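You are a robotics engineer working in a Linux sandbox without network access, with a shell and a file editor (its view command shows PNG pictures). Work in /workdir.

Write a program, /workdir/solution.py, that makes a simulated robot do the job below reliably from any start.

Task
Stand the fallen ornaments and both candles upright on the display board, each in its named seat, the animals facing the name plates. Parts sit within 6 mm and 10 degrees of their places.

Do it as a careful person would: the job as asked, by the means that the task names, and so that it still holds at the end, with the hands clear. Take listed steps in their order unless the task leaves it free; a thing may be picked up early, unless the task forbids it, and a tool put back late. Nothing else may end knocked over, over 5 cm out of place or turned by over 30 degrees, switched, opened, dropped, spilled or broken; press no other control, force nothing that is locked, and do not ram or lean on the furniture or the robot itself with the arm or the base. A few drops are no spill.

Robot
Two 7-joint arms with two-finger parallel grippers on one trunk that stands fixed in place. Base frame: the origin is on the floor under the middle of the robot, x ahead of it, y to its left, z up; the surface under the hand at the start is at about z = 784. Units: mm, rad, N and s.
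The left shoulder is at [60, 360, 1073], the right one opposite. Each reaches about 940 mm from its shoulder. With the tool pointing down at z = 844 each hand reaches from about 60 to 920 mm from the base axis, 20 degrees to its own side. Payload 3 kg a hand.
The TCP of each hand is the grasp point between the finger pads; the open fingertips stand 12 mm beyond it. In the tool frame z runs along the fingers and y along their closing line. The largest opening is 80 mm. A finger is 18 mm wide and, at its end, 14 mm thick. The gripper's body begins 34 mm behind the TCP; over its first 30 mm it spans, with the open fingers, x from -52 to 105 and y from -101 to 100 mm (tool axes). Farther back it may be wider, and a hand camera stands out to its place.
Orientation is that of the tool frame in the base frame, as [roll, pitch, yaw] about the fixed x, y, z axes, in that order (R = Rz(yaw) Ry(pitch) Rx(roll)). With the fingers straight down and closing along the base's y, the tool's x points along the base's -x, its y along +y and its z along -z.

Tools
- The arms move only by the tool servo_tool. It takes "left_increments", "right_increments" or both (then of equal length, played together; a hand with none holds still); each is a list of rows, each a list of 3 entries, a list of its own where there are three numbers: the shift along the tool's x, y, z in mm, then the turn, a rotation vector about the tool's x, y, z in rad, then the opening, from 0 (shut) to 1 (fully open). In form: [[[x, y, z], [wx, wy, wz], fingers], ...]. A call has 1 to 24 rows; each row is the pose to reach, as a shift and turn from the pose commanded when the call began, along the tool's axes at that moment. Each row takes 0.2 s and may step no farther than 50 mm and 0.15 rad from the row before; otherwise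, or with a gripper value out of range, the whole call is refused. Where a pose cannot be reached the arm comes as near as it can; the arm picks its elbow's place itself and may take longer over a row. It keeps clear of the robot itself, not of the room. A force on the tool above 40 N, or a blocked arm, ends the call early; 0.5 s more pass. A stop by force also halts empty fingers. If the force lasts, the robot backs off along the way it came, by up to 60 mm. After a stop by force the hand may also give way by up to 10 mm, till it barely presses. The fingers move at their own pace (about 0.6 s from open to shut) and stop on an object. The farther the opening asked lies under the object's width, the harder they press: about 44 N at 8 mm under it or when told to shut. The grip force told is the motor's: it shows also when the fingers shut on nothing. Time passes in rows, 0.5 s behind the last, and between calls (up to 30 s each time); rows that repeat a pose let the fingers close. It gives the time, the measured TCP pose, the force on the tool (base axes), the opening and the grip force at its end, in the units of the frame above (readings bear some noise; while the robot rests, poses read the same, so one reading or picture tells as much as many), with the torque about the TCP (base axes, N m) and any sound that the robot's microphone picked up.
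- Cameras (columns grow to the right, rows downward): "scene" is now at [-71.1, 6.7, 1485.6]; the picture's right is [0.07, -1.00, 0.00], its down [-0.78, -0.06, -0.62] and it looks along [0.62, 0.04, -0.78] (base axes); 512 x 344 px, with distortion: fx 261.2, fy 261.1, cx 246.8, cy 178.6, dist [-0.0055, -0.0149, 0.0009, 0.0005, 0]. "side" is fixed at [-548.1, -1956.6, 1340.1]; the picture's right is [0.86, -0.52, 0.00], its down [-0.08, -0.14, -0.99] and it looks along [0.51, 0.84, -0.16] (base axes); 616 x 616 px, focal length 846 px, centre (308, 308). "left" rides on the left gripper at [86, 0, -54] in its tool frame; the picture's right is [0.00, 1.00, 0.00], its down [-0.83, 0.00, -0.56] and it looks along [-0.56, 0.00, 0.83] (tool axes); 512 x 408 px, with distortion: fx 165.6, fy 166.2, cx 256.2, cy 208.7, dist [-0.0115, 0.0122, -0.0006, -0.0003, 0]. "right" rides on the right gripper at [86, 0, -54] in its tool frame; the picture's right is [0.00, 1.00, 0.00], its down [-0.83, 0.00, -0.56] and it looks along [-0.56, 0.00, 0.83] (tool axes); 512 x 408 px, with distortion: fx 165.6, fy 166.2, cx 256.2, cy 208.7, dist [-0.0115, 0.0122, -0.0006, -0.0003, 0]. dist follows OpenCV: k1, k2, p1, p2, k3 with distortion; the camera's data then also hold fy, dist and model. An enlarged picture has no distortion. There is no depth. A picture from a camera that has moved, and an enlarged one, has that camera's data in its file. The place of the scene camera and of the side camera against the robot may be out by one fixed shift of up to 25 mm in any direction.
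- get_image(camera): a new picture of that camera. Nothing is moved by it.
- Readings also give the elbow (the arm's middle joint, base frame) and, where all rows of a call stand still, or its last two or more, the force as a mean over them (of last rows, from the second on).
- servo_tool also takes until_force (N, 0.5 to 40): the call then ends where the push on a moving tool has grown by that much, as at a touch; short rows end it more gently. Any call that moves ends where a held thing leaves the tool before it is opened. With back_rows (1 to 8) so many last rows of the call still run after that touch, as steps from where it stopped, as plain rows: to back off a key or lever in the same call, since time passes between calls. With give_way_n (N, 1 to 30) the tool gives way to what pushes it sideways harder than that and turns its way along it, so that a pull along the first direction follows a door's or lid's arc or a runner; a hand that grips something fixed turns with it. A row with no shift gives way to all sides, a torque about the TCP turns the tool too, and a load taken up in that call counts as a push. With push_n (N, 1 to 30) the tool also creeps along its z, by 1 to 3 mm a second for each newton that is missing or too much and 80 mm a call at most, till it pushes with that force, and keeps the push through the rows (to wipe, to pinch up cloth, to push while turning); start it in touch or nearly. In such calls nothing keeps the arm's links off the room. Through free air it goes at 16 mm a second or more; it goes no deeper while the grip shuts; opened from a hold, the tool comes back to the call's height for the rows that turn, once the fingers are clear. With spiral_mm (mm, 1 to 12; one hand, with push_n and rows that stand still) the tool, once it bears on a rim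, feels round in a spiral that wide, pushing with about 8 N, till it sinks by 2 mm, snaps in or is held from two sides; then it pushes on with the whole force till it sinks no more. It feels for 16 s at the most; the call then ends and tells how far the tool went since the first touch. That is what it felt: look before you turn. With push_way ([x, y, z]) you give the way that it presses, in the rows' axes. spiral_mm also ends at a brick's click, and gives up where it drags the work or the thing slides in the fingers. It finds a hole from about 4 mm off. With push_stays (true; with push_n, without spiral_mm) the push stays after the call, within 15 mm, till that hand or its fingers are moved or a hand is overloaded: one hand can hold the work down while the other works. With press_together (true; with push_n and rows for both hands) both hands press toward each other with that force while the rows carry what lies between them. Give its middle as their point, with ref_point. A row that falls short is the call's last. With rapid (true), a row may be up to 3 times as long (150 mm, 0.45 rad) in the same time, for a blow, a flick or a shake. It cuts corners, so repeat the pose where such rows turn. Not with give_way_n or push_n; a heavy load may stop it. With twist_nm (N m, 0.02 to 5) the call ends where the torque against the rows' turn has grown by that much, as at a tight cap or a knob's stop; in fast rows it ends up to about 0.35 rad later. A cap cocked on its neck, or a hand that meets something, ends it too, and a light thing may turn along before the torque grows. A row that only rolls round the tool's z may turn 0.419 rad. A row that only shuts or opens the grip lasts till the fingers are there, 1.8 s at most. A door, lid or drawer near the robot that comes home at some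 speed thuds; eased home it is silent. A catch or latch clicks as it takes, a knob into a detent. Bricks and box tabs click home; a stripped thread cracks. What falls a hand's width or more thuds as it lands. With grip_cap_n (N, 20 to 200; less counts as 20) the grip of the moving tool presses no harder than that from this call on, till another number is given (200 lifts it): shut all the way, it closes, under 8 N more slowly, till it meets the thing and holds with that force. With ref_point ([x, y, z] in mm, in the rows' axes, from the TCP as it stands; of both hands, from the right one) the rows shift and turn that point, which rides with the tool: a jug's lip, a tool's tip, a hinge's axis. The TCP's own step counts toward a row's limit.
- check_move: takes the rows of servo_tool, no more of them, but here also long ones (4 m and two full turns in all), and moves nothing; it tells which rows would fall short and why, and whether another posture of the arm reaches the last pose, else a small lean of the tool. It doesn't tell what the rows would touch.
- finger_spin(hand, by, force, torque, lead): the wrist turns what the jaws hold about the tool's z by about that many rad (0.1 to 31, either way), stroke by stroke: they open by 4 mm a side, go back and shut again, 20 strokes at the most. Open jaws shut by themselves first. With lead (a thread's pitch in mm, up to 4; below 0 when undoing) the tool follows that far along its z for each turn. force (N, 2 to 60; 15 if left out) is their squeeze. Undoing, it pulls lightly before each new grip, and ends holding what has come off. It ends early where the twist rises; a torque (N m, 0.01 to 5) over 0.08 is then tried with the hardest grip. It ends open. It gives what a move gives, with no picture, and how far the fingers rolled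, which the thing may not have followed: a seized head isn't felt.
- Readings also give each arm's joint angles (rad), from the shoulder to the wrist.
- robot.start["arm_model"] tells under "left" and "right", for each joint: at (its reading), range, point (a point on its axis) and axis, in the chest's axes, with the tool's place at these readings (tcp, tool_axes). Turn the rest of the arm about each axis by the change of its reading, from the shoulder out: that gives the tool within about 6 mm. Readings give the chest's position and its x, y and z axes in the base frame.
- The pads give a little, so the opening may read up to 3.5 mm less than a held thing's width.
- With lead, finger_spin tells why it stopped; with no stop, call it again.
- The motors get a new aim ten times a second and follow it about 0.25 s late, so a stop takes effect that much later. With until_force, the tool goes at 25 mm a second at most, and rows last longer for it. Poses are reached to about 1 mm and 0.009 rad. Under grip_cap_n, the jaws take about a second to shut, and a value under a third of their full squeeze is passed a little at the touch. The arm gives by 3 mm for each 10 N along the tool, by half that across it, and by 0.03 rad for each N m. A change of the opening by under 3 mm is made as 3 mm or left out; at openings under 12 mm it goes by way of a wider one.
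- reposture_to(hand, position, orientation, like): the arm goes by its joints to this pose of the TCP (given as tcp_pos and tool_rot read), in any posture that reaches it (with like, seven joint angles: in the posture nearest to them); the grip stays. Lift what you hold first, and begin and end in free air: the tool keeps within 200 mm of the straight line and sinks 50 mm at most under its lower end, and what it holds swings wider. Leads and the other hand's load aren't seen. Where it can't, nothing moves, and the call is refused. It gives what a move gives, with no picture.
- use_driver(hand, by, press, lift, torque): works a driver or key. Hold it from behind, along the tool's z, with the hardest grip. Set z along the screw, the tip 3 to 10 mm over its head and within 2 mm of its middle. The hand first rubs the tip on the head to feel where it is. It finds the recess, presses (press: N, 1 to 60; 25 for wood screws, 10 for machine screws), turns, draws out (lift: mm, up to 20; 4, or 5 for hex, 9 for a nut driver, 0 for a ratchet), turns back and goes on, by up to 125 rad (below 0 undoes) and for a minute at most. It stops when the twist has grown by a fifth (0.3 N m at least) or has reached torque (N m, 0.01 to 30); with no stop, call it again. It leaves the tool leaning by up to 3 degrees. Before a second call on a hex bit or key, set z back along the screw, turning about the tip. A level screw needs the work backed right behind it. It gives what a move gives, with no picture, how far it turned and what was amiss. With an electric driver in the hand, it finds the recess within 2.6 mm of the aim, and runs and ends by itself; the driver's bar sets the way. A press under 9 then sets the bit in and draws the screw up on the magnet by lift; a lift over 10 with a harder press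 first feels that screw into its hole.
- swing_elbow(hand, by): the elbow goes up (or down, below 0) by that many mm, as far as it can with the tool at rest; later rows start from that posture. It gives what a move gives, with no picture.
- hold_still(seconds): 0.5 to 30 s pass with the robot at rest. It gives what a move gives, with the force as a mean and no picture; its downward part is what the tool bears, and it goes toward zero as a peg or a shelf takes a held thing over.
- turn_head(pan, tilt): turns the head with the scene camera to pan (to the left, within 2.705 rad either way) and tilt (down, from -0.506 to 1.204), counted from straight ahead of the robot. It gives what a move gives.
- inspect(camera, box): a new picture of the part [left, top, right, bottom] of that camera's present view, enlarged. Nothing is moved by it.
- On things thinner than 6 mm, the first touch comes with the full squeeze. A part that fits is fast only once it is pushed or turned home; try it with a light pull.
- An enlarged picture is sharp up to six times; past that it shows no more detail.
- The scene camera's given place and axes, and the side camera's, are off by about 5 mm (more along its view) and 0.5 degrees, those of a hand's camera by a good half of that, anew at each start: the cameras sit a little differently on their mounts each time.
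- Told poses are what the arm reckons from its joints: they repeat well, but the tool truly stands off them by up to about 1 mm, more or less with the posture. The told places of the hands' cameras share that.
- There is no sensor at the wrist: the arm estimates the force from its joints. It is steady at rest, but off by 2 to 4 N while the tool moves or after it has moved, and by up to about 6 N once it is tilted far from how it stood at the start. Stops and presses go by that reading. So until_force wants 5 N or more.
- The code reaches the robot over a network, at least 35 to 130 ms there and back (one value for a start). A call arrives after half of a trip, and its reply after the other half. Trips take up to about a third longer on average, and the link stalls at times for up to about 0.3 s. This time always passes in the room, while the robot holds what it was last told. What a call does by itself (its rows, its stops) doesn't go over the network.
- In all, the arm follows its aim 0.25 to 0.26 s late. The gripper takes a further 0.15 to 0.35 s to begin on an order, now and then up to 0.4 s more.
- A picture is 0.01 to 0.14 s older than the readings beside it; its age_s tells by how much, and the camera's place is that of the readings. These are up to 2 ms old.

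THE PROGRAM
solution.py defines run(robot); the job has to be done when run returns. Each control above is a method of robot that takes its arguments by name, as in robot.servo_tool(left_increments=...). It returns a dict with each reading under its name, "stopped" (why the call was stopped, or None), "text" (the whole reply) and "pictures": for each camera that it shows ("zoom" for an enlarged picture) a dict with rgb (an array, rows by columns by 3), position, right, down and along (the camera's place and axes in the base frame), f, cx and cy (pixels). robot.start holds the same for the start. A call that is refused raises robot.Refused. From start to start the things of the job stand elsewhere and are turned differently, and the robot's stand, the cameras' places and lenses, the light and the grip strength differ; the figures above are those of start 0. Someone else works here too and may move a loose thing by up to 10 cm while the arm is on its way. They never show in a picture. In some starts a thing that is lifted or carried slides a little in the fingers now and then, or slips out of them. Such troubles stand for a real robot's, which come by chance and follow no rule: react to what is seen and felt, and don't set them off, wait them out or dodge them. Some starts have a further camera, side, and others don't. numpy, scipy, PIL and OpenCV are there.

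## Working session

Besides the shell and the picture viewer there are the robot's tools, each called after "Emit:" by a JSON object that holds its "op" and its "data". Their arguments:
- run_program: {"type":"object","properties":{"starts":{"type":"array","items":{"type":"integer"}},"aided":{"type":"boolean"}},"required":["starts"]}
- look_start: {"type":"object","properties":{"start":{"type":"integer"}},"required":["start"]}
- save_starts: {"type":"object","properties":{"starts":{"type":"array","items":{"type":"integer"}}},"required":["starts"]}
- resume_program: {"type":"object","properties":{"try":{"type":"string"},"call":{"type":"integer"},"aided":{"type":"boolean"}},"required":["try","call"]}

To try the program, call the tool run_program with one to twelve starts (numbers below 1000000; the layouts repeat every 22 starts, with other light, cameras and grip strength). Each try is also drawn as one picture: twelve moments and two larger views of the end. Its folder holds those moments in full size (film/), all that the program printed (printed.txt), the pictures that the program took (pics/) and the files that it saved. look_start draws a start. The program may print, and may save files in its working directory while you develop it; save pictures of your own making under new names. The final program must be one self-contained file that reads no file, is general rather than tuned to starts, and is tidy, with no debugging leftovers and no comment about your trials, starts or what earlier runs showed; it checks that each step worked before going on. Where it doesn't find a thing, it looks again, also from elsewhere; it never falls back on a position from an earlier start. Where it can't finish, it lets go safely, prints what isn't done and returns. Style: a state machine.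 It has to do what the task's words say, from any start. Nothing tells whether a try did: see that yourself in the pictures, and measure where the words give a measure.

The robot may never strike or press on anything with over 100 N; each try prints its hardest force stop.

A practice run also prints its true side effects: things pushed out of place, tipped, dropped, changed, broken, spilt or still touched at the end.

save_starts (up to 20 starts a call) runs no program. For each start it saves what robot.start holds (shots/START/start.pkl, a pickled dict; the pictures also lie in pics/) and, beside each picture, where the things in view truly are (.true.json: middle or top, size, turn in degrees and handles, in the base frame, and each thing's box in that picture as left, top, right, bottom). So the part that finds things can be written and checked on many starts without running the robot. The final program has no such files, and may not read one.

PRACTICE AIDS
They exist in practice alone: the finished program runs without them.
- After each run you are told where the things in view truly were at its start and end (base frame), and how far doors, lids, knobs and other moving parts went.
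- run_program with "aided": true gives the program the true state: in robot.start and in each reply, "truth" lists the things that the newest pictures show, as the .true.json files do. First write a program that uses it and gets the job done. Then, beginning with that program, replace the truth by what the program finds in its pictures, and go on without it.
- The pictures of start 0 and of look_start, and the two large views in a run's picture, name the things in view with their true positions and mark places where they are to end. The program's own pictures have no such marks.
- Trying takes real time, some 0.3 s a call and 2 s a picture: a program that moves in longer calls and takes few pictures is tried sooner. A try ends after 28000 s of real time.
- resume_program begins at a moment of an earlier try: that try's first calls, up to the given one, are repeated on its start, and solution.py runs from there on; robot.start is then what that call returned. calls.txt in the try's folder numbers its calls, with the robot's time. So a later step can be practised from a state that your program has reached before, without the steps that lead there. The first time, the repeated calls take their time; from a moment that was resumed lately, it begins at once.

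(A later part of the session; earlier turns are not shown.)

```bash
cd /workdir && cat src/70_plans.py src/80_skills.py src/90_job.py
```

```text
# ------------------------------------------------------------------ planning

APPROACH, HOVER = 70.0, 45.0
SEAT_LEAN = 41
STANDING_HEADROOM = 6.0
PURPOSES = {"seat": 0.0, "stand": 3.0, "pass": 3.5, "lay": 14.0, "shift": 0.0}
MEETING_PLACES = ((370, 0, 900), (370, 0, 960))


def approaches(tools):
    return np.stack([backed(tools, distance) for distance in (APPROACH, 40, 15, 0)], 1)


def descents(tools):
    return np.stack([shifted(tools, Z * height) for height in (HOVER, 20, 0)], 1)


def clearance(obstacles, tools, opening):
    """The least clearance of the hand over each row of tool poses (n, k, 4, 4)."""
    flat = tools.reshape(-1, 4, 4)
    gaps = [obstacles.hand_gap(flat[first:first + 200], opening) for first in range(0, len(flat), 200)]
    return np.concatenate(gaps).reshape(tools.shape[:2]).min(1)


def seats_directly(shape, grasp):
    return shape.leafy or grasp.lean <= SEAT_LEAN


def plan_lowering(hand, thing, grasp, places, costs, room):
    """A reach that sets the held thing down at one of the places, with this much room round it."""
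    cell, tools = hand.cell, places @ grasp.tool
    obstacles, ways = cell.obstacles(hand, thing, parked=True), descents(tools)
    others = np.vstack([(0, 0, -1e4, 0), *cell.screens(thing)])
    costs = costs + crowding(clearance(obstacles, np.concatenate([ways, approaches(tools)], 1), grasp.opening), 2, 10)
    costs += crowding(obstacles.hand_gap(ways[:, 0], grasp.opening), 5, 25) / 2
    for number in np.flatnonzero(np.isfinite(costs)):
        balls = move_balls(places[number], thing.shape.balls)
        costs[number] += crowding(ball_gaps(balls[None], others)[0], room, 2 * room + 10)
        costs[number] += crowding(obstacles.ball_gap(balls[None] + (0, 0, HOVER, 0))[0], 3, 10)
    reach = next(reaches(hand, ways, costs, obstacles, 48), None)
    if reach:
        reach.place = places[reach.number]
    return reach


def plan_seating(hand, thing, grasp):
    """A reach that sets the held thing into a free seat of its name; the reach's seat says which."""
    cell = hand.cell
    seats, places = zip(*[(seat, place) for seat in cell.free_seats(thing) for place in seat.poses(cell.board)])
    costs = np.array([grasp.lean / 30 + 0.002 * seat.centre[1] * -np.sign(hand.arm.shoulder[1]) for seat in seats])
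    reach = plan_lowering(hand, thing, grasp, np.array(places), costs, 2)
    if reach:
        reach.seat = seats[reach.number]
    return reach


def plan_putting(hand, thing, grasp, rotation):
    """A reach that puts the held thing on the free table before the board, tilted as by the rotation."""
    cell, shape = hand.cell, thing.shape
    wanted = 240 if shape.leafy else np.clip(cell.free_seats(thing)[0].centre[1], -120, 120)
    sites = list(itertools.product((-150, -200), range(-240, 241, 80), range(0, 360, 30)))
    places = np.array([cell.board @ shape.resting(turn(Z, yaw) @ rotation, (x, y, -BOARD_THICKNESS)) for x, y, yaw in sites])
    costs = np.array([abs(y - wanted) / 300 + (-150 - x) / 150 for x, y, _ in sites])
    return plan_lowering(hand, thing, grasp, places, costs, 35)


def plan_shifting(hand, thing, grasp, frame):
    """A reach that lays the thing down as it lay at this pose, but a little farther from the others."""
    cell, shape = hand.cell, thing.shape
    others, obstacles = np.vstack([(0, 0, -1e4, 0), *cell.screens(thing)]), cell.obstacles(hand, thing, parked=True)
    shifts = np.array([(x, y, 0) for x in (-5, -15, -30) for y in range(-30, -81, -10)]) @ cell.board[:3, :3].T
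    places = np.array([shifted(frame, shift) for shift in shifts])
    ways, feet = approaches(places @ grasp.tool), apply(inverse(cell.board) @ places, shape.spheres[:, :3])
    costs = np.linalg.norm(shifts, axis=1) / 150 + crowding(ball_gaps(move_balls(places, shape.balls), others), 5, 80)
    costs += crowding(clearance(obstacles, ways, grasp.opening), 2, 10)
    costs += crowding((feet[..., :2] - FURNITURE[0][0][:2]).min((1, 2)), 25, 50)
    costs += crowding((np.abs(feet[..., :2]) - BOARD_HALF).max(2).min(1), 6, 12) + crowding(-shifts[:, 0], 0, 15) / 2
    reach = next(reaches(hand, ways, costs, obstacles), None)
    if reach:
        reach.place = places[reach.number]
    return reach


def mutual_gaps(one, other, relative, fine=False):
    """Gaps between two grippers, for poses (n, 4, 4) of the other in the frame of the one."""
    def gaps(gripper, frames, of):
        return gripper.boxes.distance(apply(frames, (of.fine_points if fine else of.points)[:, :3])).min(1)

    return np.minimum(gaps(one, relative, other), gaps(other, inverse(relative), one))


def passing_gap(given, taken, relative):
    """The least gap between the grippers while the taker comes in and the giver draws back."""
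    coming = np.array([backed(relative, distance) for distance in (0, 12, 30, 60)])
    going = np.array([shifted(relative, Z * distance) for distance in (0, 12, 30, 60)])
    return min(mutual_gaps(Gripper.at(given.width), Gripper.at(taken.opening), coming, True).min(),
               mutual_gaps(Gripper.at(given.opening), Gripper.at(taken.width), going, True).min())


@functools.cache
def takings(shape):
    """The grasps by which a second hand may take a thing over, as tool poses in its frame."""
    options = [(grasp, variant @ grasp.tool) for grasp in shape.grasps if seats_directly(shape, grasp)
               for variant in shape.variants(np.eye(4))]
    return [grasp for grasp, _ in options], np.array([tool for _, tool in options])


@functools.cache
def partners(shape, grasp):
    """The best grasps for taking the thing from a hand that holds it like this, with what they cost."""
    grasps, tools = takings(shape)
    relative, own = inverse(grasp.tool) @ tools, np.array([other.cost + other.lean / 30 for other in grasps])
    narrowest = Gripper.at(min(other.opening for other in grasps))
    least, found = own + crowding(mutual_gaps(Gripper.at(grasp.width), narrowest, relative), 2.5, 10), []
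    for number in np.argsort(least)[:min(60, np.isfinite(least).sum())]:
        if len(found) > 3 and least[number] > found[3][0]:
            break
        other = grasps[number]
        cost = own[number] + crowding(passing_gap(grasp, other, relative[number]), 2.5, 10)
        if np.isfinite(cost):
            found = sorted(found + [(float(cost), Grasp(tools[number], other.width, other.cost))], key=lambda one: one[0])
    return found


def meeting_poses(giver, grasp, other):
    """Poses of a thing between the hands, such that each hand comes from its own side and from above."""
    ahead, side = grasp.tool[:3, 2], np.sign(giver.arm.shoulder[1])
    own = tool_pose((grasp.tool[:3, 3] + other.tool[:3, 3]) / 2, ahead + other.tool[:3, 2], other.tool[:3, 2] - ahead)
    attitudes = list(itertools.product((0, 30, -30, 60, -60), (0, 30, 60), (0, 25, -25)))
    frames = [pose(turn(Z, yaw) @ turn(Y, -pitch) @ turn(X, roll)) @ tool_pose((0, 0, 0), -Z, Y * side) @ inverse(own)
              for yaw, pitch, roll in attitudes]
    costs = [np.abs(attitude) @ (0.004, 0.002, 0.004) + place[2] / 100 for place in MEETING_PLACES for attitude in attitudes]
    return np.array([shifted(frame, place) for place in MEETING_PLACES for frame in frames]), np.array(costs) - min(costs)


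def plan_pass(giver, thing, grasp):
    """The giver's reach to a meeting of the hands; with it comes the taker's reach."""
    cell, taker, obstacles = giver.cell, giver.other, giver.cell.obstacles(without=thing)
    seatings = [(cost, plan_seating(taker, thing, other), other) for cost, other in partners(thing.shape, grasp)[:4]]
    for seating, other in sorted([(cost + reach.cost, other) for cost, reach, other in seatings if reach], key=lambda one: one[0]):
        frames, costs = meeting_poses(giver, grasp, other)
        giving, taking = approaches(frames @ grasp.tool), approaches(frames @ other.tool)
        costs += crowding(np.minimum(clearance(obstacles, giving, grasp.opening), clearance(obstacles, taking, other.opening)), 15, 35)
        costs += sum(hand.arm.postures(ways[:, -1])[1].min(1) for hand, ways in ((giver, giving), (taker, taking))) * 0.7
        for gives in itertools.islice(reaches(giver, giving, costs, obstacles, 24), 6):
            arm = giver.solid(gives.joints[-1], gripper=False)[1]
            way, arms = taking[[gives.number]], Obstacles(obstacles.boxes.boxes, [obstacles.balls, *arm])
            takes = next(reaches(taker, way, crowding(clearance(arms, way, other.opening), 8, 20), arms), None)
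            if takes and Obstacles([(np.eye(4), *ROBOT_STAND)], taker.solid(takes.joints[-1], gripper=False)[1]).hand_gap(
                    giving[gives.number], grasp.opening).min() > 8:
                gives.takes, takes.grasp = takes, other
                gives.cost = (gives.cost + takes.cost) / 2 + seating - seatings[0][0]
                return gives
    return None


def plan_onward(hand, thing, grasp, purpose, picked_at):
    if purpose == "seat":
        return plan_seating(hand, thing, grasp)
    if purpose == "pass":
        return plan_pass(hand, thing, grasp)
    if purpose == "shift":
        return plan_shifting(hand, thing, grasp, picked_at)
    return plan_putting(hand, thing, grasp, np.eye(3) if purpose == "stand" else picked_at[:3, :3])


def purpose_cost(shape, grasp, purpose):
    """How ill a grasp suits a purpose: to seat the thing, stand it up, pass it on, lay it aside or shift it."""
    if purpose == "seat":
        return grasp.lean / 30 if seats_directly(shape, grasp) else np.inf
    if purpose == "stand":
        return float(crowding(grasp.headroom, STANDING_HEADROOM, 16))
    if purpose == "pass":
        return partners(shape, grasp)[0][0] if not shape.leafy and partners(shape, grasp) else np.inf
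    return 0.0


def pick_obstacles(cell, thing):
    """What a hand must keep clear of to grip the thing, the ground that it lies on included."""
    ground = pose(None, (*thing.centre[:2], min(thing.shape.lowest(thing.pose), cell.ground(thing.centre) + 3)))
    return cell.obstacles(without=thing, more=[(ground, (-70, -70, -9), (70, 70, 0))])


def pick_options(cell, thing):
    """The grasps that there is room for: each with the thing's pose that it belongs to, its way in and its cost."""
    shape, obstacles, options = thing.shape, pick_obstacles(cell, thing), []
    frames, floor = shape.variants(thing.pose), thing.shape.lowest(thing.pose)
    for grasp in shape.grasps:
        tools = frames @ grasp.tool
        lowest = apply(tools, Gripper.at(grasp.opening).points[:, :3])[..., 2].min(1)
        options += [(grasp, frames[k], tools[k]) for k in np.flatnonzero((lowest > floor + 1) & (tools[:, 2, 2] < 0.15))]
    if not options:
        return [], [], None, np.zeros(0)
    grasps, frames, tools = zip(*options)
    ways, openings = approaches(np.array(tools)), np.array([grasp.opening for grasp in grasps])
    costs, everything = np.array([grasp.cost for grasp in grasps]), cell.obstacles()
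    for opening in set(openings):
        same = openings == opening
        passed = np.concatenate([ways[same], shifted(ways[same, -1:], Z * 30)], 1)
        costs[same] += crowding(clearance(obstacles, passed, opening), 1.5, 9)
        costs[same] += crowding(clearance(everything, ways[same, :1], opening), 4, 25) / 2
    return grasps, frames, ways, costs


def plan_pick(cell, thing, purposes):
    """The best reach to grip the thing for one of the purposes; with it come its grasp and purpose."""
    grasps, frames, ways, costs = pick_options(cell, thing)
    best = None
    for purpose in purposes if np.isfinite(costs).any() else ():
        bound = min(best.cost - PURPOSES[purpose] if best else np.inf, np.sort(costs)[:24][-1] if purpose == "pass" else np.inf)
        totals = np.array([cost + PURPOSES[purpose] + purpose_cost(thing.shape, grasp, purpose) if cost <= bound and cost < np.inf
                           else np.inf for grasp, cost in zip(grasps, costs)])
        for hand in cell.hands.values():
            tried = set()
            for reach in reaches(hand, ways, totals, cell.obstacles(hand, parked=True)):
                grasp = grasps[reach.number]
                if len(tried) > 8 or (best and reach.cost > best.cost):
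                    break
                onward = None if grasp in tried else plan_onward(hand, thing, grasp, purpose, frames[reach.number])
                tried.add(grasp)
                if onward:
                    reach.cost += onward.cost / 2
                    reach.grasp, reach.place, reach.purpose = grasp, frames[reach.number], purpose
                    best = reach if best is None or reach.cost < best.cost else best
                    break
    return best


# ------------------------------------------------------------------ handling

RIM_HEIGHT = 4.7
RIM_SEARCH = ((0, 0), (0, 0), (2.5, 0), (-2.5, 0), (0, 2), (0, -2))


def grip(hand, thing, grasp, frame):
    """Shuts the fingers on the thing at this pose, and checks by their opening that they hold it as meant."""
    width = hand.shut()
    if not grasp.width - 9 < width < min(grasp.width + 6, grasp.opening - 3):
        raise Trouble(f"the {hand.name} hand met {width:.0f} mm in place of the {thing.name}'s {grasp.width:.0f} mm")
    off = apply(inverse(frame @ grasp.tool), hand.tool[:3, 3]) * (1, 0, 1)
    hand.load, hand.grasp = thing, Grasp(grasp.tool @ pose(None, off), grasp.width)


def close_in(hand, thing, goal):
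    if hand.line(backed(goal, 45), 10, PULL_N) or hand.feel(goal) > 4:
        raise Trouble(f"the {hand.name} hand met something on its way to the {thing.name}")


def pick_up(thing, reach, views):
    """Grips the thing. Returns False, without touching it, if a last look calls for another plan."""
    hand, grasp, shape = reach.hand, reach.grasp, thing.shape
    cell = hand.cell
    hand.other.park()
    hand.open(grasp.opening)
    reach.enter()
    views.insert(0, zoom_on(cell.cameras[hand.name], shape, thing.pose))
    locate(cell, thing, views)
    place = nearest(shape.variants(thing.pose), reach.place)
    goal = place @ grasp.tool
    if departs(goal, reach.goal, 8, 8) or clearance(pick_obstacles(cell, thing), approaches(goal[None]), grasp.opening)[0] < 0:
        return False
    close_in(hand, thing, goal)
    grip(hand, thing, grasp, place)
    thing.pose, thing.seat, thing.picked_at = None, None, place
    thing.picks += 1
    return True


def measure_load(hand, helper):
    """Sees how the held thing sits in the fingers, with the hand's own camera and one that looks from the side."""
    def tried(guess, reaches, handicap):
        frame = fit(shape, guess, views, HELD_PLAY, screens, reaches, pads)
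        return np.average([agreement(shape, frame, view, screens) for view in views], weights=(2, 1)) - handicap, frame

    cell, shape, believed = hand.cell, hand.load.shape, hand.load_pose
    views = [zoom_on(camera, shape, believed) for camera in (helper, cell.cameras[hand.name])]
    pads, screens = backed(hand.tool, -PAD_MIDDLE), cell.screens()
    found = [tried(believed, NEAR_SEARCH, 0), tried(believed, WIDE_SEARCH, 0.01)]
    if max(score for score, _ in found) < GOOD and abs(unit(views[0].eye - pads[:3, 3]) @ pads[:3, 1]) > 0.3:
        found += [tried(guess, NEAR_SEARCH, 0.04) for guess in held_guesses(views[0], shape, believed, pads, screens)]
    score, frame = max(found, key=lambda one: one[0])
    if score > 0.35:
        hand.grasp = Grasp(inverse(frame) @ hand.tool, hand.grasp.width)
    return views


def hand_over(gives):
    """Passes the held thing to the other hand. Returns False if it has moved in the fingers too far for this plan."""
    giver, taker, grasp = gives.hand, gives.takes.hand, gives.takes.grasp
    thing, planned = giver.load, giver.grasp
    giver.travel(gives.joints[-1], gives.goal)
    taker.open(grasp.opening)
    gives.takes.enter()
    measure_load(giver, giver.cell.cameras[taker.name])
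    goal = giver.load_pose @ grasp.tool
    if departs(giver.grasp.tool, planned.tool, 12, 15) or passing_gap(giver.grasp, grasp, inverse(giver.tool) @ goal) < 1:
        return False
    close_in(taker, thing, goal)
    grip(taker, thing, grasp, giver.load_pose)
    let_go(giver)
    taker.check({"stopped": None})
    return True


def let_go(hand):
    """Opens the fingers and draws the hand back along them."""
    opening = hand.grasp.opening
    hand.load = hand.grasp = None
    hand.open(opening)
    hand.line(backed(hand.tool, APPROACH), 6, PULL_N)


def post_watch(holder, goal):
    """Brings the other hand's camera to watch a setting down; if there is no room, the head's has to do."""
    reach = plan_watch(holder, goal)
    if reach:
        reach.hand.open(OPENING)
        reach.enter()
    return holder.cell.cameras[reach.hand.name if reach else "scene"]


def lower(hand, goal):
    """Feels down to the goal and a little beyond. Returns how far above it the held thing came to bear."""
    hand.settle(shifted(goal, Z * (POCKET_DEPTH + 4)))
    hand.feel(shifted(goal, -Z * 7), 2)
    return hand.tool[2, 3] - goal[2, 3]


def set_down(reach):
    """Sets the held thing on the reach's place and returns the views of it there.

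    Returns None, still holding it, if it has moved in the fingers too far for this plan.
    """
    hand, thing, place, seat = reach.hand, reach.hand.load, reach.place, reach.seat
    cell = hand.cell
    hand.other.park()
    reach.enter()
    watcher = post_watch(hand, reach.goal)
    for attempt, aside in enumerate(RIM_SEARCH):
        for height in (HOVER, 16)[bool(attempt):]:
            if hand.line(shifted(place @ hand.grasp.tool, Z * height), 6, PULL_N):
                raise Trouble(f"the {thing.name} met something on its way down")
            measure_load(hand, watcher)
            goal = place @ hand.grasp.tool
            if departs(goal, reach.goal, 15, 15) or clearance(cell.obstacles(hand), descents(goal[None]), hand.grasp.opening)[0] < 0:
                return None
        height = lower(hand, shifted(goal, (*aside, 0)))
        measure_load(hand, watcher)
        if not seat or (height < RIM_HEIGHT and sits_in(cell, seat, hand.load_pose)):
            thing.pose = hand.load_pose
            let_go(hand)
            return [zoom_on(camera, thing.shape, thing.pose) for camera in (watcher, cell.cameras[hand.name])]
        hand.line(shifted(hand.tool, Z * 8), 4, PULL_N)
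    raise Trouble(f"the {thing.name} does not go into its seat")


def shift_aside(hand):
    """Lifts the gripped thing a little and lays it down farther from the others."""
    thing, start = hand.load, hand.tool
    reach = plan_shifting(hand, thing, hand.grasp, thing.picked_at)
    if reach:
        shift = (reach.place - thing.picked_at)[:3, 3]
        hand.line(shifted(start, Z * 12 + shift * (0.5, 0, 0)), 4, PULL_N)
        hand.line(shifted(start, Z * 12 + shift), 5, PULL_N)
        hand.feel(shifted(hand.tool, Z * (start[2, 3] - hand.tool[2, 3])), 2)
    thing.pose = shifted(thing.picked_at, (hand.tool - start)[:3, 3] * (1, 1, 0))
    let_go(hand)


def sits_in(cell, seat, frame):
    """Whether a thing at this pose stands in the seat: in place, facing the right way, with no foot on the rim."""
    off = inverse(nearest(seat.poses(cell.board), frame)) @ frame
    feet = apply(off, border(np.zeros(3), seat.half - 4, seat.round)[0])
    return not departs(off, np.eye(4), 5, 180 if seat.round else 8) and is_upright(off) and feet[:, 2].max() < RIM_HEIGHT


def check_seat(cell, thing, views):
    """Measures whether the thing stands in a free seat of its name, and notes that seat."""
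    thing.seat = None
    for seat in cell.free_seats(thing) if is_upright(thing.pose) else ():
        if difference(seat.poses(cell.board)[0], thing.pose)[0] < 12 and sits_in(
                cell, seat, fit(thing.shape, thing.pose, views, SEATED_PLAY, cell.screens(thing))):
            thing.seat = seat
    return thing.seat is not None


# --------------------------------------------------------- the state machine

MOST_TROUBLES, MOST_PICKS, MOST_REPLANS = 30, 8, 4
WAYS_TO_SEAT = ("seat", "stand", "pass")
POT_ROOM = 40.0


class Job:
    """Each state is a method that does one step, checks it and returns the next state."""

    def __init__(self, robot):
        self.cell = Cell(robot)
        self.aligned = False
        self.thing = self.purposes = self.views = self.reach = None
        self.replans = self.troubles = self.shifts = 0

    @property
    def holder(self):
        return next((hand for hand in self.cell.hands.values() if hand.load), None)

    def run(self):
        state = self.align
        while state:
            try:
                state = state()
            except Trouble as trouble:
                print(f"{state.__name__}: {trouble}")
                self.troubles += 1
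                if self.thing:
                    self.thing.setbacks += 1
                state = self.recover if self.troubles < MOST_TROUBLES else self.finish

    def align(self):
        align_cameras(self.cell)
        self.aligned = True
        return self.survey

    def survey(self):
        self.thing = None
        survey(self.cell)
        return self.choose

    def agenda(self):
        """What to try next, the best first: things, each with the purposes to pick it up for."""
        waiting = [thing for thing in self.cell.placed()
                   if not thing.seat and thing.setbacks < MOST_SETBACKS and thing.picks < MOST_PICKS]
        small, pots = ([thing for thing in waiting if thing.shape.leafy == leafy] for leafy in (False, True))
        crowded = [pot for pot in pots if any(ball_gaps(thing.balls[None], pot.balls)[0] < POT_ROOM for thing in small)]
        return ([(pot, ("shift",)) for pot in crowded if self.shifts < 1] + [(thing, WAYS_TO_SEAT) for thing in small]
                + [(pot, ("shift",)) for pot in pots if small and self.shifts < 3]
                + [(thing, ("lay",)) for thing in small] + [(pot, WAYS_TO_SEAT) for pot in pots])

    def choose(self):
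        for self.thing, self.purposes in self.agenda():
            self.views = examine(self.cell, self.thing)
            if check_seat(self.cell, self.thing, self.views):
                return self.survey
            self.reach, self.replans = plan_pick(self.cell, self.thing, self.purposes), 0
            if self.reach:
                return self.pick
        lost = [thing for thing in self.cell.things if thing.pose is None and thing.setbacks < MOST_SETBACKS]
        return self.survey if lost else self.finish

    def count_replan(self):
        self.replans += 1
        if self.replans > MOST_REPLANS:
            self.replans = 0
            raise Trouble(f"no plan for the {self.thing.name} holds")

    def pick(self):
        if not pick_up(self.thing, self.reach, self.views):
            self.count_replan()
            self.reach = plan_pick(self.cell, self.thing, self.purposes)
            return self.pick if self.reach else self.choose
        self.purposes = (self.reach.purpose,)
        return self.shift if self.reach.purpose == "shift" else self.lift

    def shift(self):
        self.shifts += 1
        shift_aside(self.holder)
        return self.recover

    def lift(self):
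        self.holder.withdraw()
        return self.route

    def route(self):
        """Plans where the held thing goes next, as it now sits in the fingers."""
        hand, thing = self.holder, self.thing
        purposes = ("lay",) if thing.setbacks >= MOST_SETBACKS else ("seat", *self.purposes, *WAYS_TO_SEAT, "lay")
        for purpose in dict.fromkeys(purposes):
            if purpose != "shift" and np.isfinite(purpose_cost(thing.shape, hand.grasp, purpose)):
                self.reach = plan_onward(hand, thing, hand.grasp, purpose, thing.picked_at)
                if self.reach:
                    return self.pass_on if purpose == "pass" else self.place
        return self.abandon

    def pass_on(self):
        if hand_over(self.reach):
            self.purposes = ("stand",)
        else:
            self.count_replan()
        self.holder.other.park()
        return self.route

    def place(self):
        self.views = set_down(self.reach)
        if self.views:
            return self.verify
        self.count_replan()
        self.holder.other.park()
        return self.lift

    def verify(self):
        cell, thing = self.cell, self.thing
        locate(cell, thing, self.views)
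        if self.reach.seat:
            if not check_seat(cell, thing, self.views):
                raise Trouble(f"the {thing.name} does not stand in its seat")
            print(f"the {thing.name} stands in its seat")
        return self.survey

    def abandon(self):
        """Lowers the held thing straight down until it bears on something, and lets go."""
        hand = self.holder
        hand.feel(shifted(hand.tool, Z * (TABLE_HEIGHT - 5 - self.thing.shape.lowest(hand.load_pose))))
        self.thing.pose = hand.load_pose
        let_go(hand)
        raise Trouble(f"there was no way on for the {self.thing.name}")

    def recover(self):
        """Frees the hands, and goes on with what one of them holds or else with a new look round."""
        for hand in self.cell.hands.values():
            if hand.lost_load:
                hand.load = hand.grasp = None
            if not hand.load and hand.fingers == 0:
                hand.open(max(hand.width + 12, 30))
        for hand in sorted(self.cell.hands.values(), key=lambda hand: hand.load is not None) if self.cell.board is not None else ():
            hand.withdraw()
        if not self.holder:
            return self.survey if self.aligned else self.align
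        self.holder.other.park()
        return self.lift if self.thing.setbacks < MOST_SETBACKS + 2 else self.abandon

    def finish(self):
        """Lets go, takes the hands clear and tells what is not done."""
        steps = [self.abandon] * bool(self.holder)
        steps += [self.cell.park_hands, *(hand.park for hand in self.cell.hands.values())] * self.aligned
        for step in steps:
            try:
                step()
            except Trouble as trouble:
                print(f"finish: {trouble}")
        undone = [thing.name for thing in self.cell.things if not thing.seat]
        print("Not done: " + ", ".join(undone) if undone else "All things stand in their seats.")


def run(robot):
    Job(robot).run()
```

```bash
cd /workdir && cat dev/offline.py dev/fake.py dev/plan0.py dev/record.py dev/trace.py dev/turn.py dev/view.py
```

```text
import pickle,sys,time,json,glob
sys.path.insert(0,'/workdir/tools')
from grid import grid
np.set_printoptions(precision=2,suppress=True,linewidth=200)
class OffCam:
    def __init__(s,name): s.cell=None; s.name=name; s.error=np.eye(4); s.cast=np.zeros(3); s.hand=name in HANDS
def old_views(run,cams):
    out=[]
    for p in pickle.load(open(f'/workdir/runs/{run}/shots.pkl','rb')):
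        if p['cam'] not in cams: continue
        boxes=[]
        for h,T,w in (('left',p['TL'],p['wl']),('right',p['TR'],p['wr'])): boxes+=(Gripper.at(w).in_view if h==p['cam'] else Gripper.at(w).boxes).moved(T)
        v=View(cams[p['cam']],p,boxes,np.vstack([move_balls(T,WRIST_BALLS) for T in (p['TL'],p['TR'])])); v.tag=p['tag']; v.rgb=p['rgb']; out.append(v)
    return out
def draw(v,pts,size=320,zoom=True,cols=None):
    uv=v.pixels(pts)
    if not len(uv): return np.zeros((size,size,3),np.uint8)
    c=(uv.min(0)+uv.max(0))/2; k=size/(np.ptp(uv,axis=0).max()*1.3)
    if not zoom: c=v.size/2; k=size/v.size.max()
    M=np.array([[k,0,size/2-k*c[0]],[0,k,size/2-k*c[1]]])
    im=cv2.warpAffine(v.rgb[:,:,::-1].copy(),M,(size,size),flags=cv2.INTER_CUBIC); im=cv2.convertScaleAbs(im,alpha=110/max(im.mean(),50))
    for i,u in enumerate(uv@M[:,:2].T+M[:,2]): cv2.circle(im,tuple((u*8).astype(int)),5,(255,0,255) if cols is None or cols[i] else (0,255,0),-1,cv2.LINE_AA,3)
    return im
def six(T): return np.r_[T[:3,3],Rotation.from_matrix(T[:3,:3]).as_euler('xyz',degrees=True)]
def load_rec(run,final=True):
    d=pickle.load(open(glob.glob(f'/workdir/runs/{run}*/rec.pkl')[0],'rb')); cams={n:OffCam(n) for n in('left','right','scene')}
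    for n,c in cams.items(): c.error=d['errors'][n]; c.cast=d['casts'][n]
    d['cams']=cams; cc=Cell.__new__(Cell); cc.board=d['board']
    for c in cams.values(): c.cell=cc
    def view(i):
        r=d['views'][i]; p=dict(r['picture']); p['rgb']=cv2.imdecode(p['jpg'],1)
        v=View(cams[r['cam']],p,r['boxes'],r['balls']); v.rgb=p['rgb']; v.tag=r['tag']; v.rec=r; v.number=i; v.told=r.get('anchor',np.eye(4))@v.told; return v
    d['view']=view; d['tags']=[(r['cam'],r['tag']) for r in d['views']]
    d['of']=lambda tag,hand: [view(i) for i,(c,t) in enumerate(d['tags']) if t==tag and (c!='scene')==hand]
    return d
def known(d,i,name=None,k=0):
    r=d['views'][i]; P=[p for n,p in r['things'] if n==name]; return P[k]
def screens_of(d,i,name,k=0):
    r=d['views'][i]; skip=[j for j,(n,p) in enumerate(r['things']) if n==name][k]
    return [move_balls(p,SHAPES[n].balls) for j,(n,p) in enumerate(r['things']) if j!=skip and p is not None]
def show(v,shape,frame,size=280,screens=()):
    p=shape.outline(frame,v.eye)[0]; return draw(v,p,size,cols=v.sees(p,screens))
def true_of(d,name):
    out={}
    for r in d['views']:
        for t in r['truth'] or ():
            if name in t['name'] and 'small' not in t['name'] and 'snuffer' not in t['name']: out[tuple(np.round(np.array(t['centre'])/30))]=t
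    return list(out.values())
def cell_at(d,i,n=0):
    c=Cell(FakeRobot(n)); r=d['views'][i]; c.board=d['board']; c.freshener=r['freshener']
    for t,(_,p),s in zip(c.things,r['things'],r['seats']): t.pose=p; t.seat=None if s is None else SEATS[s]
    for h in c.hands.values(): c.robot.set(h.name,h.arm.outline(h.home[None])[0][0],h.home)
    c.readings.update(c.robot.r); return c
import pickle
class FakeRefused(Exception): pass
class FakeRobot:
    Refused=FakeRefused
    def __init__(s,n):
        s.start=pickle.load(open(f'/workdir/shots/{n}/start.pkl','rb'))
        import json; s.start['truth']=json.load(open(f'/workdir/shots/{n}/pics/000_scene.true.json'))['things']
        s.r={k:v for k,v in s.start.items() if k not in('pictures','truth','arm_model')}; s.r['stopped']=None
        ch=pose(np.array(s.start['chest axes']).T,s.start['chest position']); s.arm={h:Arm(s.start['arm_model'][h],ch) for h in HANDS}; s.trace=[]
    def T(s,h): return pose(Rotation.from_euler('xyz',s.r[h+'_tool_rot']).as_matrix(),s.r[h+'_tcp_pos'])
    def set(s,h,T,q):
        s.r[h+'_tcp_pos']=T[:3,3].tolist(); s.r[h+'_tool_rot']=Rotation.from_matrix(T[:3,:3]).as_euler('xyz').tolist(); s.r[h+'_joint angles']=list(q)
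    def reposture_to(s,hand,position,orientation,like):
        s.r['time_s']+=1+np.abs(np.array(like)-s.r[hand+'_joint angles']).max()/.6; s.trace.append((hand,np.round(position)))
        s.set(hand,pose(Rotation.from_euler('xyz',orientation).as_matrix(),position),like); return dict(s.r)
    def servo_tool(s,left_increments=None,right_increments=None,**kw):
        for h,rows in (('left',left_increments),('right',right_increments)):
            if rows:
                T=s.T(h)@twist(np.r_[rows[-1][0],rows[-1][1]]); q=s.arm[h].follow(np.array(s.r[h+'_joint angles']),T[None]); s.r['time_s']+=.5+.2*len(rows)
                if q is not None: s.set(h,T,q[0])
                s.r[h+'_width']=80*rows[-1][2]
        return dict(s.r)
    def get_image(s,**k): return dict(s.r)
    inspect=get_image
BASE=None
def layout(n):
    global BASE
    if BASE is None:
        d=load_rec('016_start13'); BASE=d['views'][-1]['things'],json.load(open('/workdir/shots/13/pics/000_scene.true.json'))['things']
    c=Cell(FakeRobot(n)); T={}
    for f in glob.glob(f'/workdir/shots/{n}/pics/*.true.json'):
        for t in json.load(open(f))['things']: T[t['name'],t.get('tilt',0)<10]=t
    by=T['display board',True]['centre'][1]; c.board=pose(None,(518,by,801))
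    for t,(name,p) in zip(c.things,BASE[0]):
        key={'spray':'room spray bottle','candle':'gold candle','flowers':'artificial flower pot'}.get(name,'toy '+name); up=p[2,2]>.7
        a=[x for x in BASE[1] if x['name']==key and (x['tilt']<10)==up][0]; b=T[key,up]
        t.pose=pose(turn(Z,b['yaw']-a['yaw']),b['centre'])@pose(None,-np.array(a['centre']))@p
    F=T.get(('air freshener',True)); c.freshener=pose(None,(*F['centre'][:2],784) if F else (850,by+270,784))
    for h in c.hands.values(): c.robot.set(h.name,h.arm.outline(h.home[None])[0][0],h.home)
    c.readings.update(c.robot.r); return c,F is not None
def say(r):
    return f"{r.hand.name[0]} {r.purpose} c{r.cost:.1f} at{r.grasp.tool[:3,3].round()} lean{r.grasp.lean:.0f}/{math.degrees(math.acos(min(1,-r.goal[2,2]))):.0f} w{r.grasp.width:.0f}"
def play(n):
    c,F=layout(n); print('start',n,'freshener',F); j=Job(c.robot); j.cell=c
    for k in range(20):
        t0=time.time()
        for t,p in j.agenda():
            r=plan_pick(c,t,p)
            if r: break
            print('   --',t.name,p)
        else: break
        o=plan_onward(r.hand,t,r.grasp,r.purpose,r.place); s=say(r); t.picks+=1
        if r.purpose=='shift': j.shifts+=1; s+=f' {(o.place-t.pose)[:3,3]}'
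        if r.purpose=='pass':
            g=o.takes.grasp; s+=f" -> at{g.tool[:3,3].round()} lean{g.lean:.0f} pc{partners(t.shape,r.grasp)[0][0]:.1f} c{o.cost:.1f}"; o=plan_seating(r.hand.other,t,g)
        print('  ',t.name,s,f'on{o.cost:.1f} {time.time()-t0:.1f}s'); t.pose,t.seat=o.place,o.seat
    print('undone',[t.name for t in c.things if not t.seat])

import pickle,time
np.set_printoptions(precision=2,suppress=True,linewidth=200)
def six(T): return np.r_[T[:3,3],Rotation.from_matrix(T[:3,:3]).as_euler('xyz',degrees=True)]
REC=[]; TAG=['']; LOG=open('log.txt','w')
def log(*a): print(*a,file=LOG,flush=True)
_vi=View.__init__
def _vinit(s,camera,picture,boxes,balls):
    _vi(s,camera,picture,boxes,balls); c=camera.cell; s.number=len(REC)
    REC.append(dict(picture={**{k:picture[k] for k in('position','right','down','along','f','cx','cy')},'jpg':cv2.imencode('.jpg',picture['rgb'],[cv2.IMWRITE_JPEG_QUALITY,97,cv2.IMWRITE_JPEG_SAMPLING_FACTOR,cv2.IMWRITE_JPEG_SAMPLING_FACTOR_444])[1]},cam=camera.name,boxes=boxes,balls=balls,tag=TAG[0],
      truth=c.readings.get('truth'),error=camera.error.copy(),cast=camera.cast.copy(),board=c.board,time=c.readings['time_s'],
      things=[(t.name,t.pose) for t in c.things],seats=[t.seat and SEATS.index(t.seat) for t in c.things],freshener=c.freshener,hands={n:(h.tool,h.width,h.joints,h.load and h.load.name,h.load and h.load_pose) for n,h in c.hands.items()}))
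View.__init__=_vinit
def dump(c):
    pickle.dump(dict(views=REC,board=c.board,errors={n:k.error for n,k in c.cameras.items()},casts={n:k.cast for n,k in c.cameras.items()},
       start={k:v for k,v in c.robot.start.items() if k!='pictures'}),open('rec.pkl','wb'))

# ---- development tracing
NAMES={'spray':'spray','candle':'gold candle','flowers':'flower pot'}
def truth_of(c,name,near):
    T=[x for x in c.readings.get('truth') or () if NAMES.get(name,name) in x['name']]
    return min(T,key=lambda x:np.linalg.norm(x['centre']-near)) if T else None
def vs_truth(c,name,frame):
    if frame is None: return None
    ce=apply(frame,SHAPES[name].centre); x=truth_of(c,name,ce)
    return x and f"err{(ce-x['centre']).round(1)} tilt {math.degrees(math.acos(min(1,frame[2,2]))):.0f}/{x['tilt']} yaw {math.degrees(math.atan2(frame[1,0],frame[0,0])):.0f}/{x['yaw']}"
CALLS=[0]; T0=time.time()
_call=Cell.call
def _c(s,control,**a):
    CALLS[0]+=1; r=_call(s,control,**a)
    if r['stopped']: 
        h=a.get('hand') or ('left' if 'left_increments' in a else 'right')
        log('      stop',CALLS[0],control,h,r['stopped'][:70],np.array(r[h+'_tcp_pos']),np.array(r[h+'_contact_force']))
    snd=[l for l in r['text'].split('\n') if 'sound' in l.lower() or 'heard' in l.lower()]
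    if snd: log('      SOUND',CALLS[0],snd)
    return r
Cell.call=_c
def wrap_state(name):
    f=getattr(Job,name)
    @functools.wraps(f)
    def g(s):
        TAG[0]=name+' '+(s.thing.name if s.thing else ''); t=time.process_time()
        log(f"{name} {s.thing.name if s.thing else ''} call {CALLS[0]} view {len(REC)} t {s.cell.readings['time_s']:.0f} real {time.time()-T0:.0f}")
        try: r=f(s)
        except Trouble as e: log('   TROUBLE',e); raise
        if name in('choose','route') and s.reach and r.__name__ in('pick','place','pass_on'):
            q=s.reach; g_=q.grasp or (q.takes and q.takes.grasp)
            log('   plan',s.thing.name,q.hand.name,q.purpose or r.__name__,f'cost {q.cost:.1f}',six(q.goal).round(),g_ and f'at {g_.tool[:3,3].round()} lean {g_.lean:.0f} w {g_.width:.0f}')
        if name=='survey':
            log('   '+'; '.join(f"{t.name} {'SEAT' if t.seat else None if t.pose is None else t.centre.round()}" for t in s.cell.things))
        if name=='verify' and STOP_AFTER and s.thing.name==STOP_AFTER: return None
        return r
    setattr(Job,name,g)
for n in 'align survey choose pick shift lift route pass_on place verify abandon recover finish'.split(): wrap_state(n)
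_locate=locate
def locate(cell,thing,views):
    old=thing.pose; _locate(cell,thing,views)
    log('   locate',thing.name,[v.number for v in views],np.array([agreement(thing.shape,thing.pose,v,cell.screens(thing)) for v in views]),'moved',np.array(difference(old,thing.pose,thing.shape.centre)),vs_truth(cell,thing.name,thing.pose))
_ml=measure_load
def measure_load(hand,*h):
    old=hand.load_pose; t=time.process_time(); v=_ml(hand,*h); d=inverse(hand.tool)@hand.load_pose@inverse(old)@hand.tool
    log('   load',hand.load.name,[x.number for x in v],np.array([agreement(hand.load.shape,hand.load_pose,x,hand.cell.screens()) for x in v]),'moved',six(d).round(1),vs_truth(hand.cell,hand.load.name,hand.load_pose),f'w {hand.width} {time.process_time()-t:.1f}s')
    for x in v: REC[x.number]['fitted']=(hand.load.name,hand.load_pose)
    return v
_grip=grip
def grip(hand,thing,grasp,frame):
    log('   grip off',six(inverse(frame@grasp.tool)@hand.tool).round(1),'force',hand.reading('contact_force'))
    _grip(hand,thing,grasp,frame); log('   grip',hand.width,round(grasp.width,1),hand.reading('gripper_force'),hand.reading('contact_force'))
_lower=lower
def lower(hand,goal):
    r=_lower(hand,goal); log('   lower',round(r,1),six(inverse(goal)@hand.tool).round(1),hand.reading('contact_force')); return r
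_cal=calibrate
def calibrate(board,views,bp,cp,screens=()):
    b,m=_cal(board,views,bp,cp,screens)
    if len(views)>1 or m<0.7: log('   board',[v.number for v in views],six(inverse(board)@b),round(m,2))
    if len(views)==1 and m>0.6: REC[views[0].number]['anchor']=board@inverse(b)
    return b,m
_si=sits_in
def sits_in(cell,seat,frame):
    r=_si(cell,seat,frame); log('   sits',r,six(inverse(nearest(seat.poses(cell.board),frame))@frame).round(1),vs_truth(cell,seat.name,frame)); return r
_pw=plan_watch
def plan_watch(holder,goal):
    t=time.process_time(); r=_pw(holder,goal)
    log('   watch',r and (round(r.cost,1),(apply(r.goal,holder.cell.cameras[r.hand.name].mount[:3,3])-goal[:3,3]).round()),f'{time.process_time()-t:.1f}s'); return r
_pg=passing_gap
STOP_AFTER=None
def run(robot):
    j=Job(robot)
    try: j.run()
    finally: dump(j.cell); log('end',CALLS[0],len(REC),j.cell.readings['time_s'],time.time()-T0,time.process_time())

# ---- experiment: turntable and trial grips
def turntable(giver):
    cell,helper=giver.cell,giver.other; side=np.sign(giver.arm.shoulder[1]); name=giver.load.name
    helper.park()
    tools=np.array([tool_pose((380,20*side,1000),(0.25,-side,0),turn(Y,a)@Z) for a in range(0,360,15)])
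    J,C=giver.arm.postures(tools); ob=cell.obstacles(giver)
    opts=[(abs(J[i,k,6]+0.8)+C[i,k]*.2,i,k) for i in range(len(tools)) for k in range(J.shape[1]) if np.isfinite(C[i,k]) and giver.gap(J[i,k][None],ob,40)[0]>20]
    _,i,k=min(opts); giver.travel(J[i,k],tools[i]); T0=giver.tool; sense=np.sign((giver.arm.links(giver.joints[None])[0,6,:3,:3]@giver.arm.axes[6])@T0[:3,2])
    centre=T0[:3,3]; ball=np.array([[*centre,85]]); sweep=move_balls(T0,np.array([(0,0,-75,112)],float))
    for want,rolls in ((unit((0,-side*0.35,1)),range(-150,151,25)),(unit((0.25,-side,0.45)),range(150,-151,-50))):
        giver.line(T0)
        room=cell.obstacles(helper); room=Obstacles(room.boxes.boxes,[room.balls,ball,sweep])
        r=plan_view(helper,centre[None],190,room,Obstacles([(np.eye(4),*ROBOT_STAND)],[]),lambda w:12*np.linalg.norm(w-want,axis=1),(-30,-15,0,15,30,42))
        if not r: log('no view'); continue
        helper.open(80); r.enter(); TAG[0]='turn '+name
        for a in rolls:
            try: giver.line(T0@pose(turn(Z,a)))
            except Trouble as e: log('roll',a,e); continue
            cell.cameras[helper.name].look([(*apply(giver.load_pose,giver.load.shape.centre),giver.load.shape.radius+8)])
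            if a%100==0: cell.cameras[giver.name].look([(*apply(giver.load_pose,giver.load.shape.centre),giver.load.shape.radius+8)])
    giver.line(T0); helper.park()
_ho=hand_over
DONE={"panda"}
def hand_over(gives):
    giver,taker,grasp=gives.hand,gives.takes.hand,gives.takes.grasp; name=giver.load.name; cell=giver.cell
    if name in DONE: return _ho(gives)
    DONE.add(name); turntable(giver); TAG[0]='probe '+name
    giver.travel(gives.joints[-1],gives.goal); taker.open(grasp.opening); gives.takes.enter()
    for x,z in ((18,33),(21,33),(24,33),(27,33),(21,38),(24,38),(27,38)):
        measure_load(giver,cell.cameras[taker.name])
        t=backed(tool_pose((x,0,z),(-math.sin(40*DEG),0,-math.cos(40*DEG)),grasp.tool[:3,1]),PAD_MIDDLE+3.5); g=Grasp(t,grasp.width)
        goal=giver.load_pose@t; gap=passing_gap(giver.grasp,g,inverse(giver.tool)@goal)
        if gap<0.5: log('   PROBE',name,x,z,'gap',round(gap,1)); continue
        try:
            taker.line(backed(goal,70)); taker.line(backed(goal,45),10,PULL_N); d=taker.feel(goal); f0=np.array(taker.reading('contact_force')); w=taker.shut(); cell.call('hold_still',seconds=1)
            log('   PROBE',name,x,z,'gap',round(gap,1),'short',round(d,1),'w',w,taker.width,'df',(np.array(taker.reading('contact_force'))-f0)@giver.load_pose[:3,:3],'giver w',giver.width)
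            taker.open(grasp.opening); taker.line(backed(taker.tool,70),6,PULL_N)
        except Trouble as e: log('   PROBE',e); raise
    taker.line(gives.takes.entry)
    return _ho(gives)
ORDER=("tiger","panda","rhino","lion","spray","candle","candle","flowers")
STOP_AFTER='lion'
MOST_TROUBLES=6
d=load_rec(sys.argv[1]); ims=[]
for a in sys.argv[2:]:
    i=int(a.split(':')[0]); v=d['view'](i); r=v.rec
    if 'fitted' in r: name,f=r['fitted']
    else:
        name=a.split(':')[1] if ':' in a else r['tag'].split()[-1]
        P=[p for n,p in d['views'][min(i+1,len(d['views'])-1)]['things'] if n==name and p is not None]
        f=min(P,key=lambda p:np.linalg.norm(v.pixels(p[None,:3,3])-v.size/2)) if P else None
    im=v.rgb[:,:,::-1].copy(); im=cv2.convertScaleAbs(im,alpha=120/max(im.mean(),50)); k=400/im.shape[1]; im=cv2.resize(im,(400,int(im.shape[0]*k)),interpolation=cv2.INTER_AREA)
    if f is not None:
        p=SHAPES[name].outline(f,v.eye)[0]; s=v.sees(p,[move_balls(f,SHAPES[name].foliage)])
        for u,q in zip(v.pixels(p)*k,s): cv2.circle(im,tuple(np.clip(u*8,-9999,9999).astype(int)),5,(255,0,255) if q else (0,255,0),-1,cv2.LINE_AA,3)
    cv2.putText(im,f"{i} {r['cam']} {r['tag']}",(3,14),0,.45,(0,255,255),1); ims.append(np.pad(im,((0,320-im.shape[0]),(0,0),(0,0))))
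while len(ims)%4: ims.append(ims[0]*0)
cv2.imwrite('/workdir/viz/m.png',np.vstack([np.hstack(ims[i:i+4]) for i in range(0,len(ims),4)]))
```

View /workdir/start0/pics/000_scene.png

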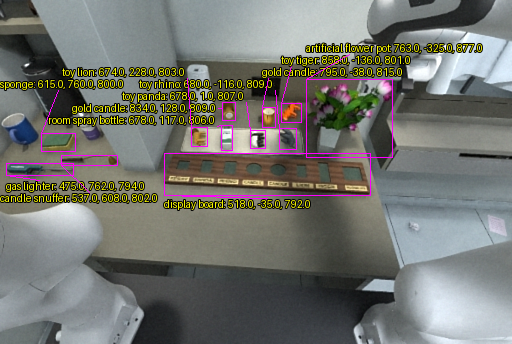

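```bash
cd /workdir && cat > /tmp/p1.py <<'E'
for n in map(int,sys.argv[2:] if sys.argv[1]=='x' else sys.argv[1:]): play(n); sys.stdout.flush()
E
cat dev/plan0.py /tmp/p1.py > /tmp/p2.py; (timeout 550 tools/run.sh /tmp/p2.py 0 1 2 3 4 5 6 7 8 9 10 > /tmp/pa.txt 2>&1 &) ; timeout 550 tools/run.sh /tmp/p2.py 11 12 13 14 15 16 17 18 19 20 21 > /tmp/pb.txt 2>&1; sleep 15; grep -h -E "start|undone" /tmp/pa.txt /tmp/pb.txt | paste - - ; head -48 /tmp/pa.txt
```

```text
start 0 freshener False	undone ['candle']
start 1 freshener False	undone ['lion', 'candle']
start 2 freshener False	undone ['lion', 'tiger']
start 3 freshener False	undone ['lion', 'candle']
start 4 freshener False	undone ['lion', 'tiger']
start 5 freshener False	undone ['lion', 'tiger']
start 6 freshener False	undone ['lion', 'tiger']
start 7 freshener False	undone ['lion', 'tiger']
start 8 freshener False	undone ['lion', 'tiger']
start 9 freshener False	undone ['lion']
start 10 freshener False	undone ['lion', 'tiger']
start 11 freshener False	undone ['lion']
start 12 freshener True	undone ['rhino']
start 13 freshener True	undone []
start 14 freshener False	undone ['lion', 'candle', 'tiger']
start 15 freshener False	undone ['lion']
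start 16 freshener False	undone ['lion']
start 17 freshener False	undone ['lion', 'tiger']
start 18 freshener False	undone ['lion', 'candle']
start 19 freshener False	undone ['lion', 'tiger']
start 20 freshener False	undone ['rhino']
start 21 freshener False	undone ['lion', 'tiger']
start 0 freshener False
   flowers r shift c2.5 at[-26.   0.  25.] lean84/2 w60 [-15. -30.   0.] on1.7 0.3s
   panda l pass c10.8 at[ 0. -6. 34.] lean100/3 w34 -> at[26.  0. 39.] lean40 pc3.7 c4.6 on3.3 2.2s
   rhino l pass c12.3 at[ 0. -5. 32.] lean130/14 w34 -> at[28.  0. 39.] lean30 pc3.7 c5.9 on4.1 2.3s
   lion r pass c10.8 at[-2. -6. 38.] lean90/21 w26 -> at[23.  0. 39.] lean20 pc1.1 c4.5 on3.0 3.0s
   spray l stand c4.2 at[ 0. -3. 61.] lean80/7 w35 on0.7 1.6s
   spray l seat c2.1 at[ 0. -2. 79.] lean20/20 w35 on1.2 0.4s
   -- candle ('seat', 'stand', 'pass')
   candle r seat c1.4 at[ 0. -1. 43.] lean10/9 w50 on0.9 2.8s
   -- candle ('seat', 'stand', 'pass')
   -- tiger ('seat', 'stand', 'pass')
   flowers r shift c3.0 at[-26.   0.  25.] lean84/2 w60 [ -5. -30.   0.] on2.2 2.4s
   -- candle ('seat', 'stand', 'pass')
   -- tiger ('seat', 'stand', 'pass')
   -- flowers ('shift',)
   -- candle ('lay',)
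   tiger r lay c16.1 at[-1.  6. 38.] lean90/26 w28 on0.8 2.2s
   -- candle ('seat', 'stand', 'pass')
   tiger l pass c12.0 at[-3.  6. 38.] lean90/6 w28 -> at[26.  0. 43.] lean40 pc3.0 c6.7 on5.1 2.6s
   -- candle ('seat', 'stand', 'pass')
   -- flowers ('shift',)
   -- candle ('lay',)
   flowers r seat c6.8 at[-26.   0.  25.] lean84/2 w60 on3.9 0.4s
   -- candle ('seat', 'stand', 'pass')
   -- candle ('lay',)
undone ['candle']
start 1 freshener False
   panda r pass c10.9 at[ 0. -6. 34.] lean100/3 w34 -> at[26.  0. 39.] lean40 pc3.7 c5.3 on4.3 1.5s
   rhino l pass c10.9 at[-1. -5. 32.] lean129/19 w34 -> at[27.  0. 39.] lean20 pc2.2 c4.1 on2.6 1.3s
   -- lion ('seat', 'stand', 'pass')
   spray l stand c4.1 at[ 0. -3. 61.] lean80/7 w35 on0.6 1.3s
   -- lion ('seat', 'stand', 'pass')
   spray l seat c2.3 at[ 0. -2. 79.] lean20/20 w35 on1.6 1.2s
   -- lion ('seat', 'stand', 'pass')
   -- candle ('seat', 'stand', 'pass')
   candle l seat c1.5 at[ 0. -1. 43.] lean10/9 w50 on0.9 2.6s
   -- lion ('seat', 'stand', 'pass')
   -- candle ('seat', 'stand', 'pass')
   -- tiger ('seat', 'stand', 'pass')
   flowers l shift c1.3 at[-22.   0.  30.] lean90/7 w63 [-15. -30.   0.] on0.8 1.0s
   -- lion ('seat', 'stand', 'pass')
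   -- candle ('seat', 'stand', 'pass')
   -- tiger ('seat', 'stand', 'pass')
   flowers l shift c1.6 at[-22.   0.  30.] lean90/7 w63 [ -5. -30.   0.] on1.5 1.0s
   -- lion ('seat', 'stand', 'pass')
   -- candle ('seat', 'stand', 'pass')
   -- tiger ('seat', 'stand', 'pass')
   -- flowers ('shift',)
```

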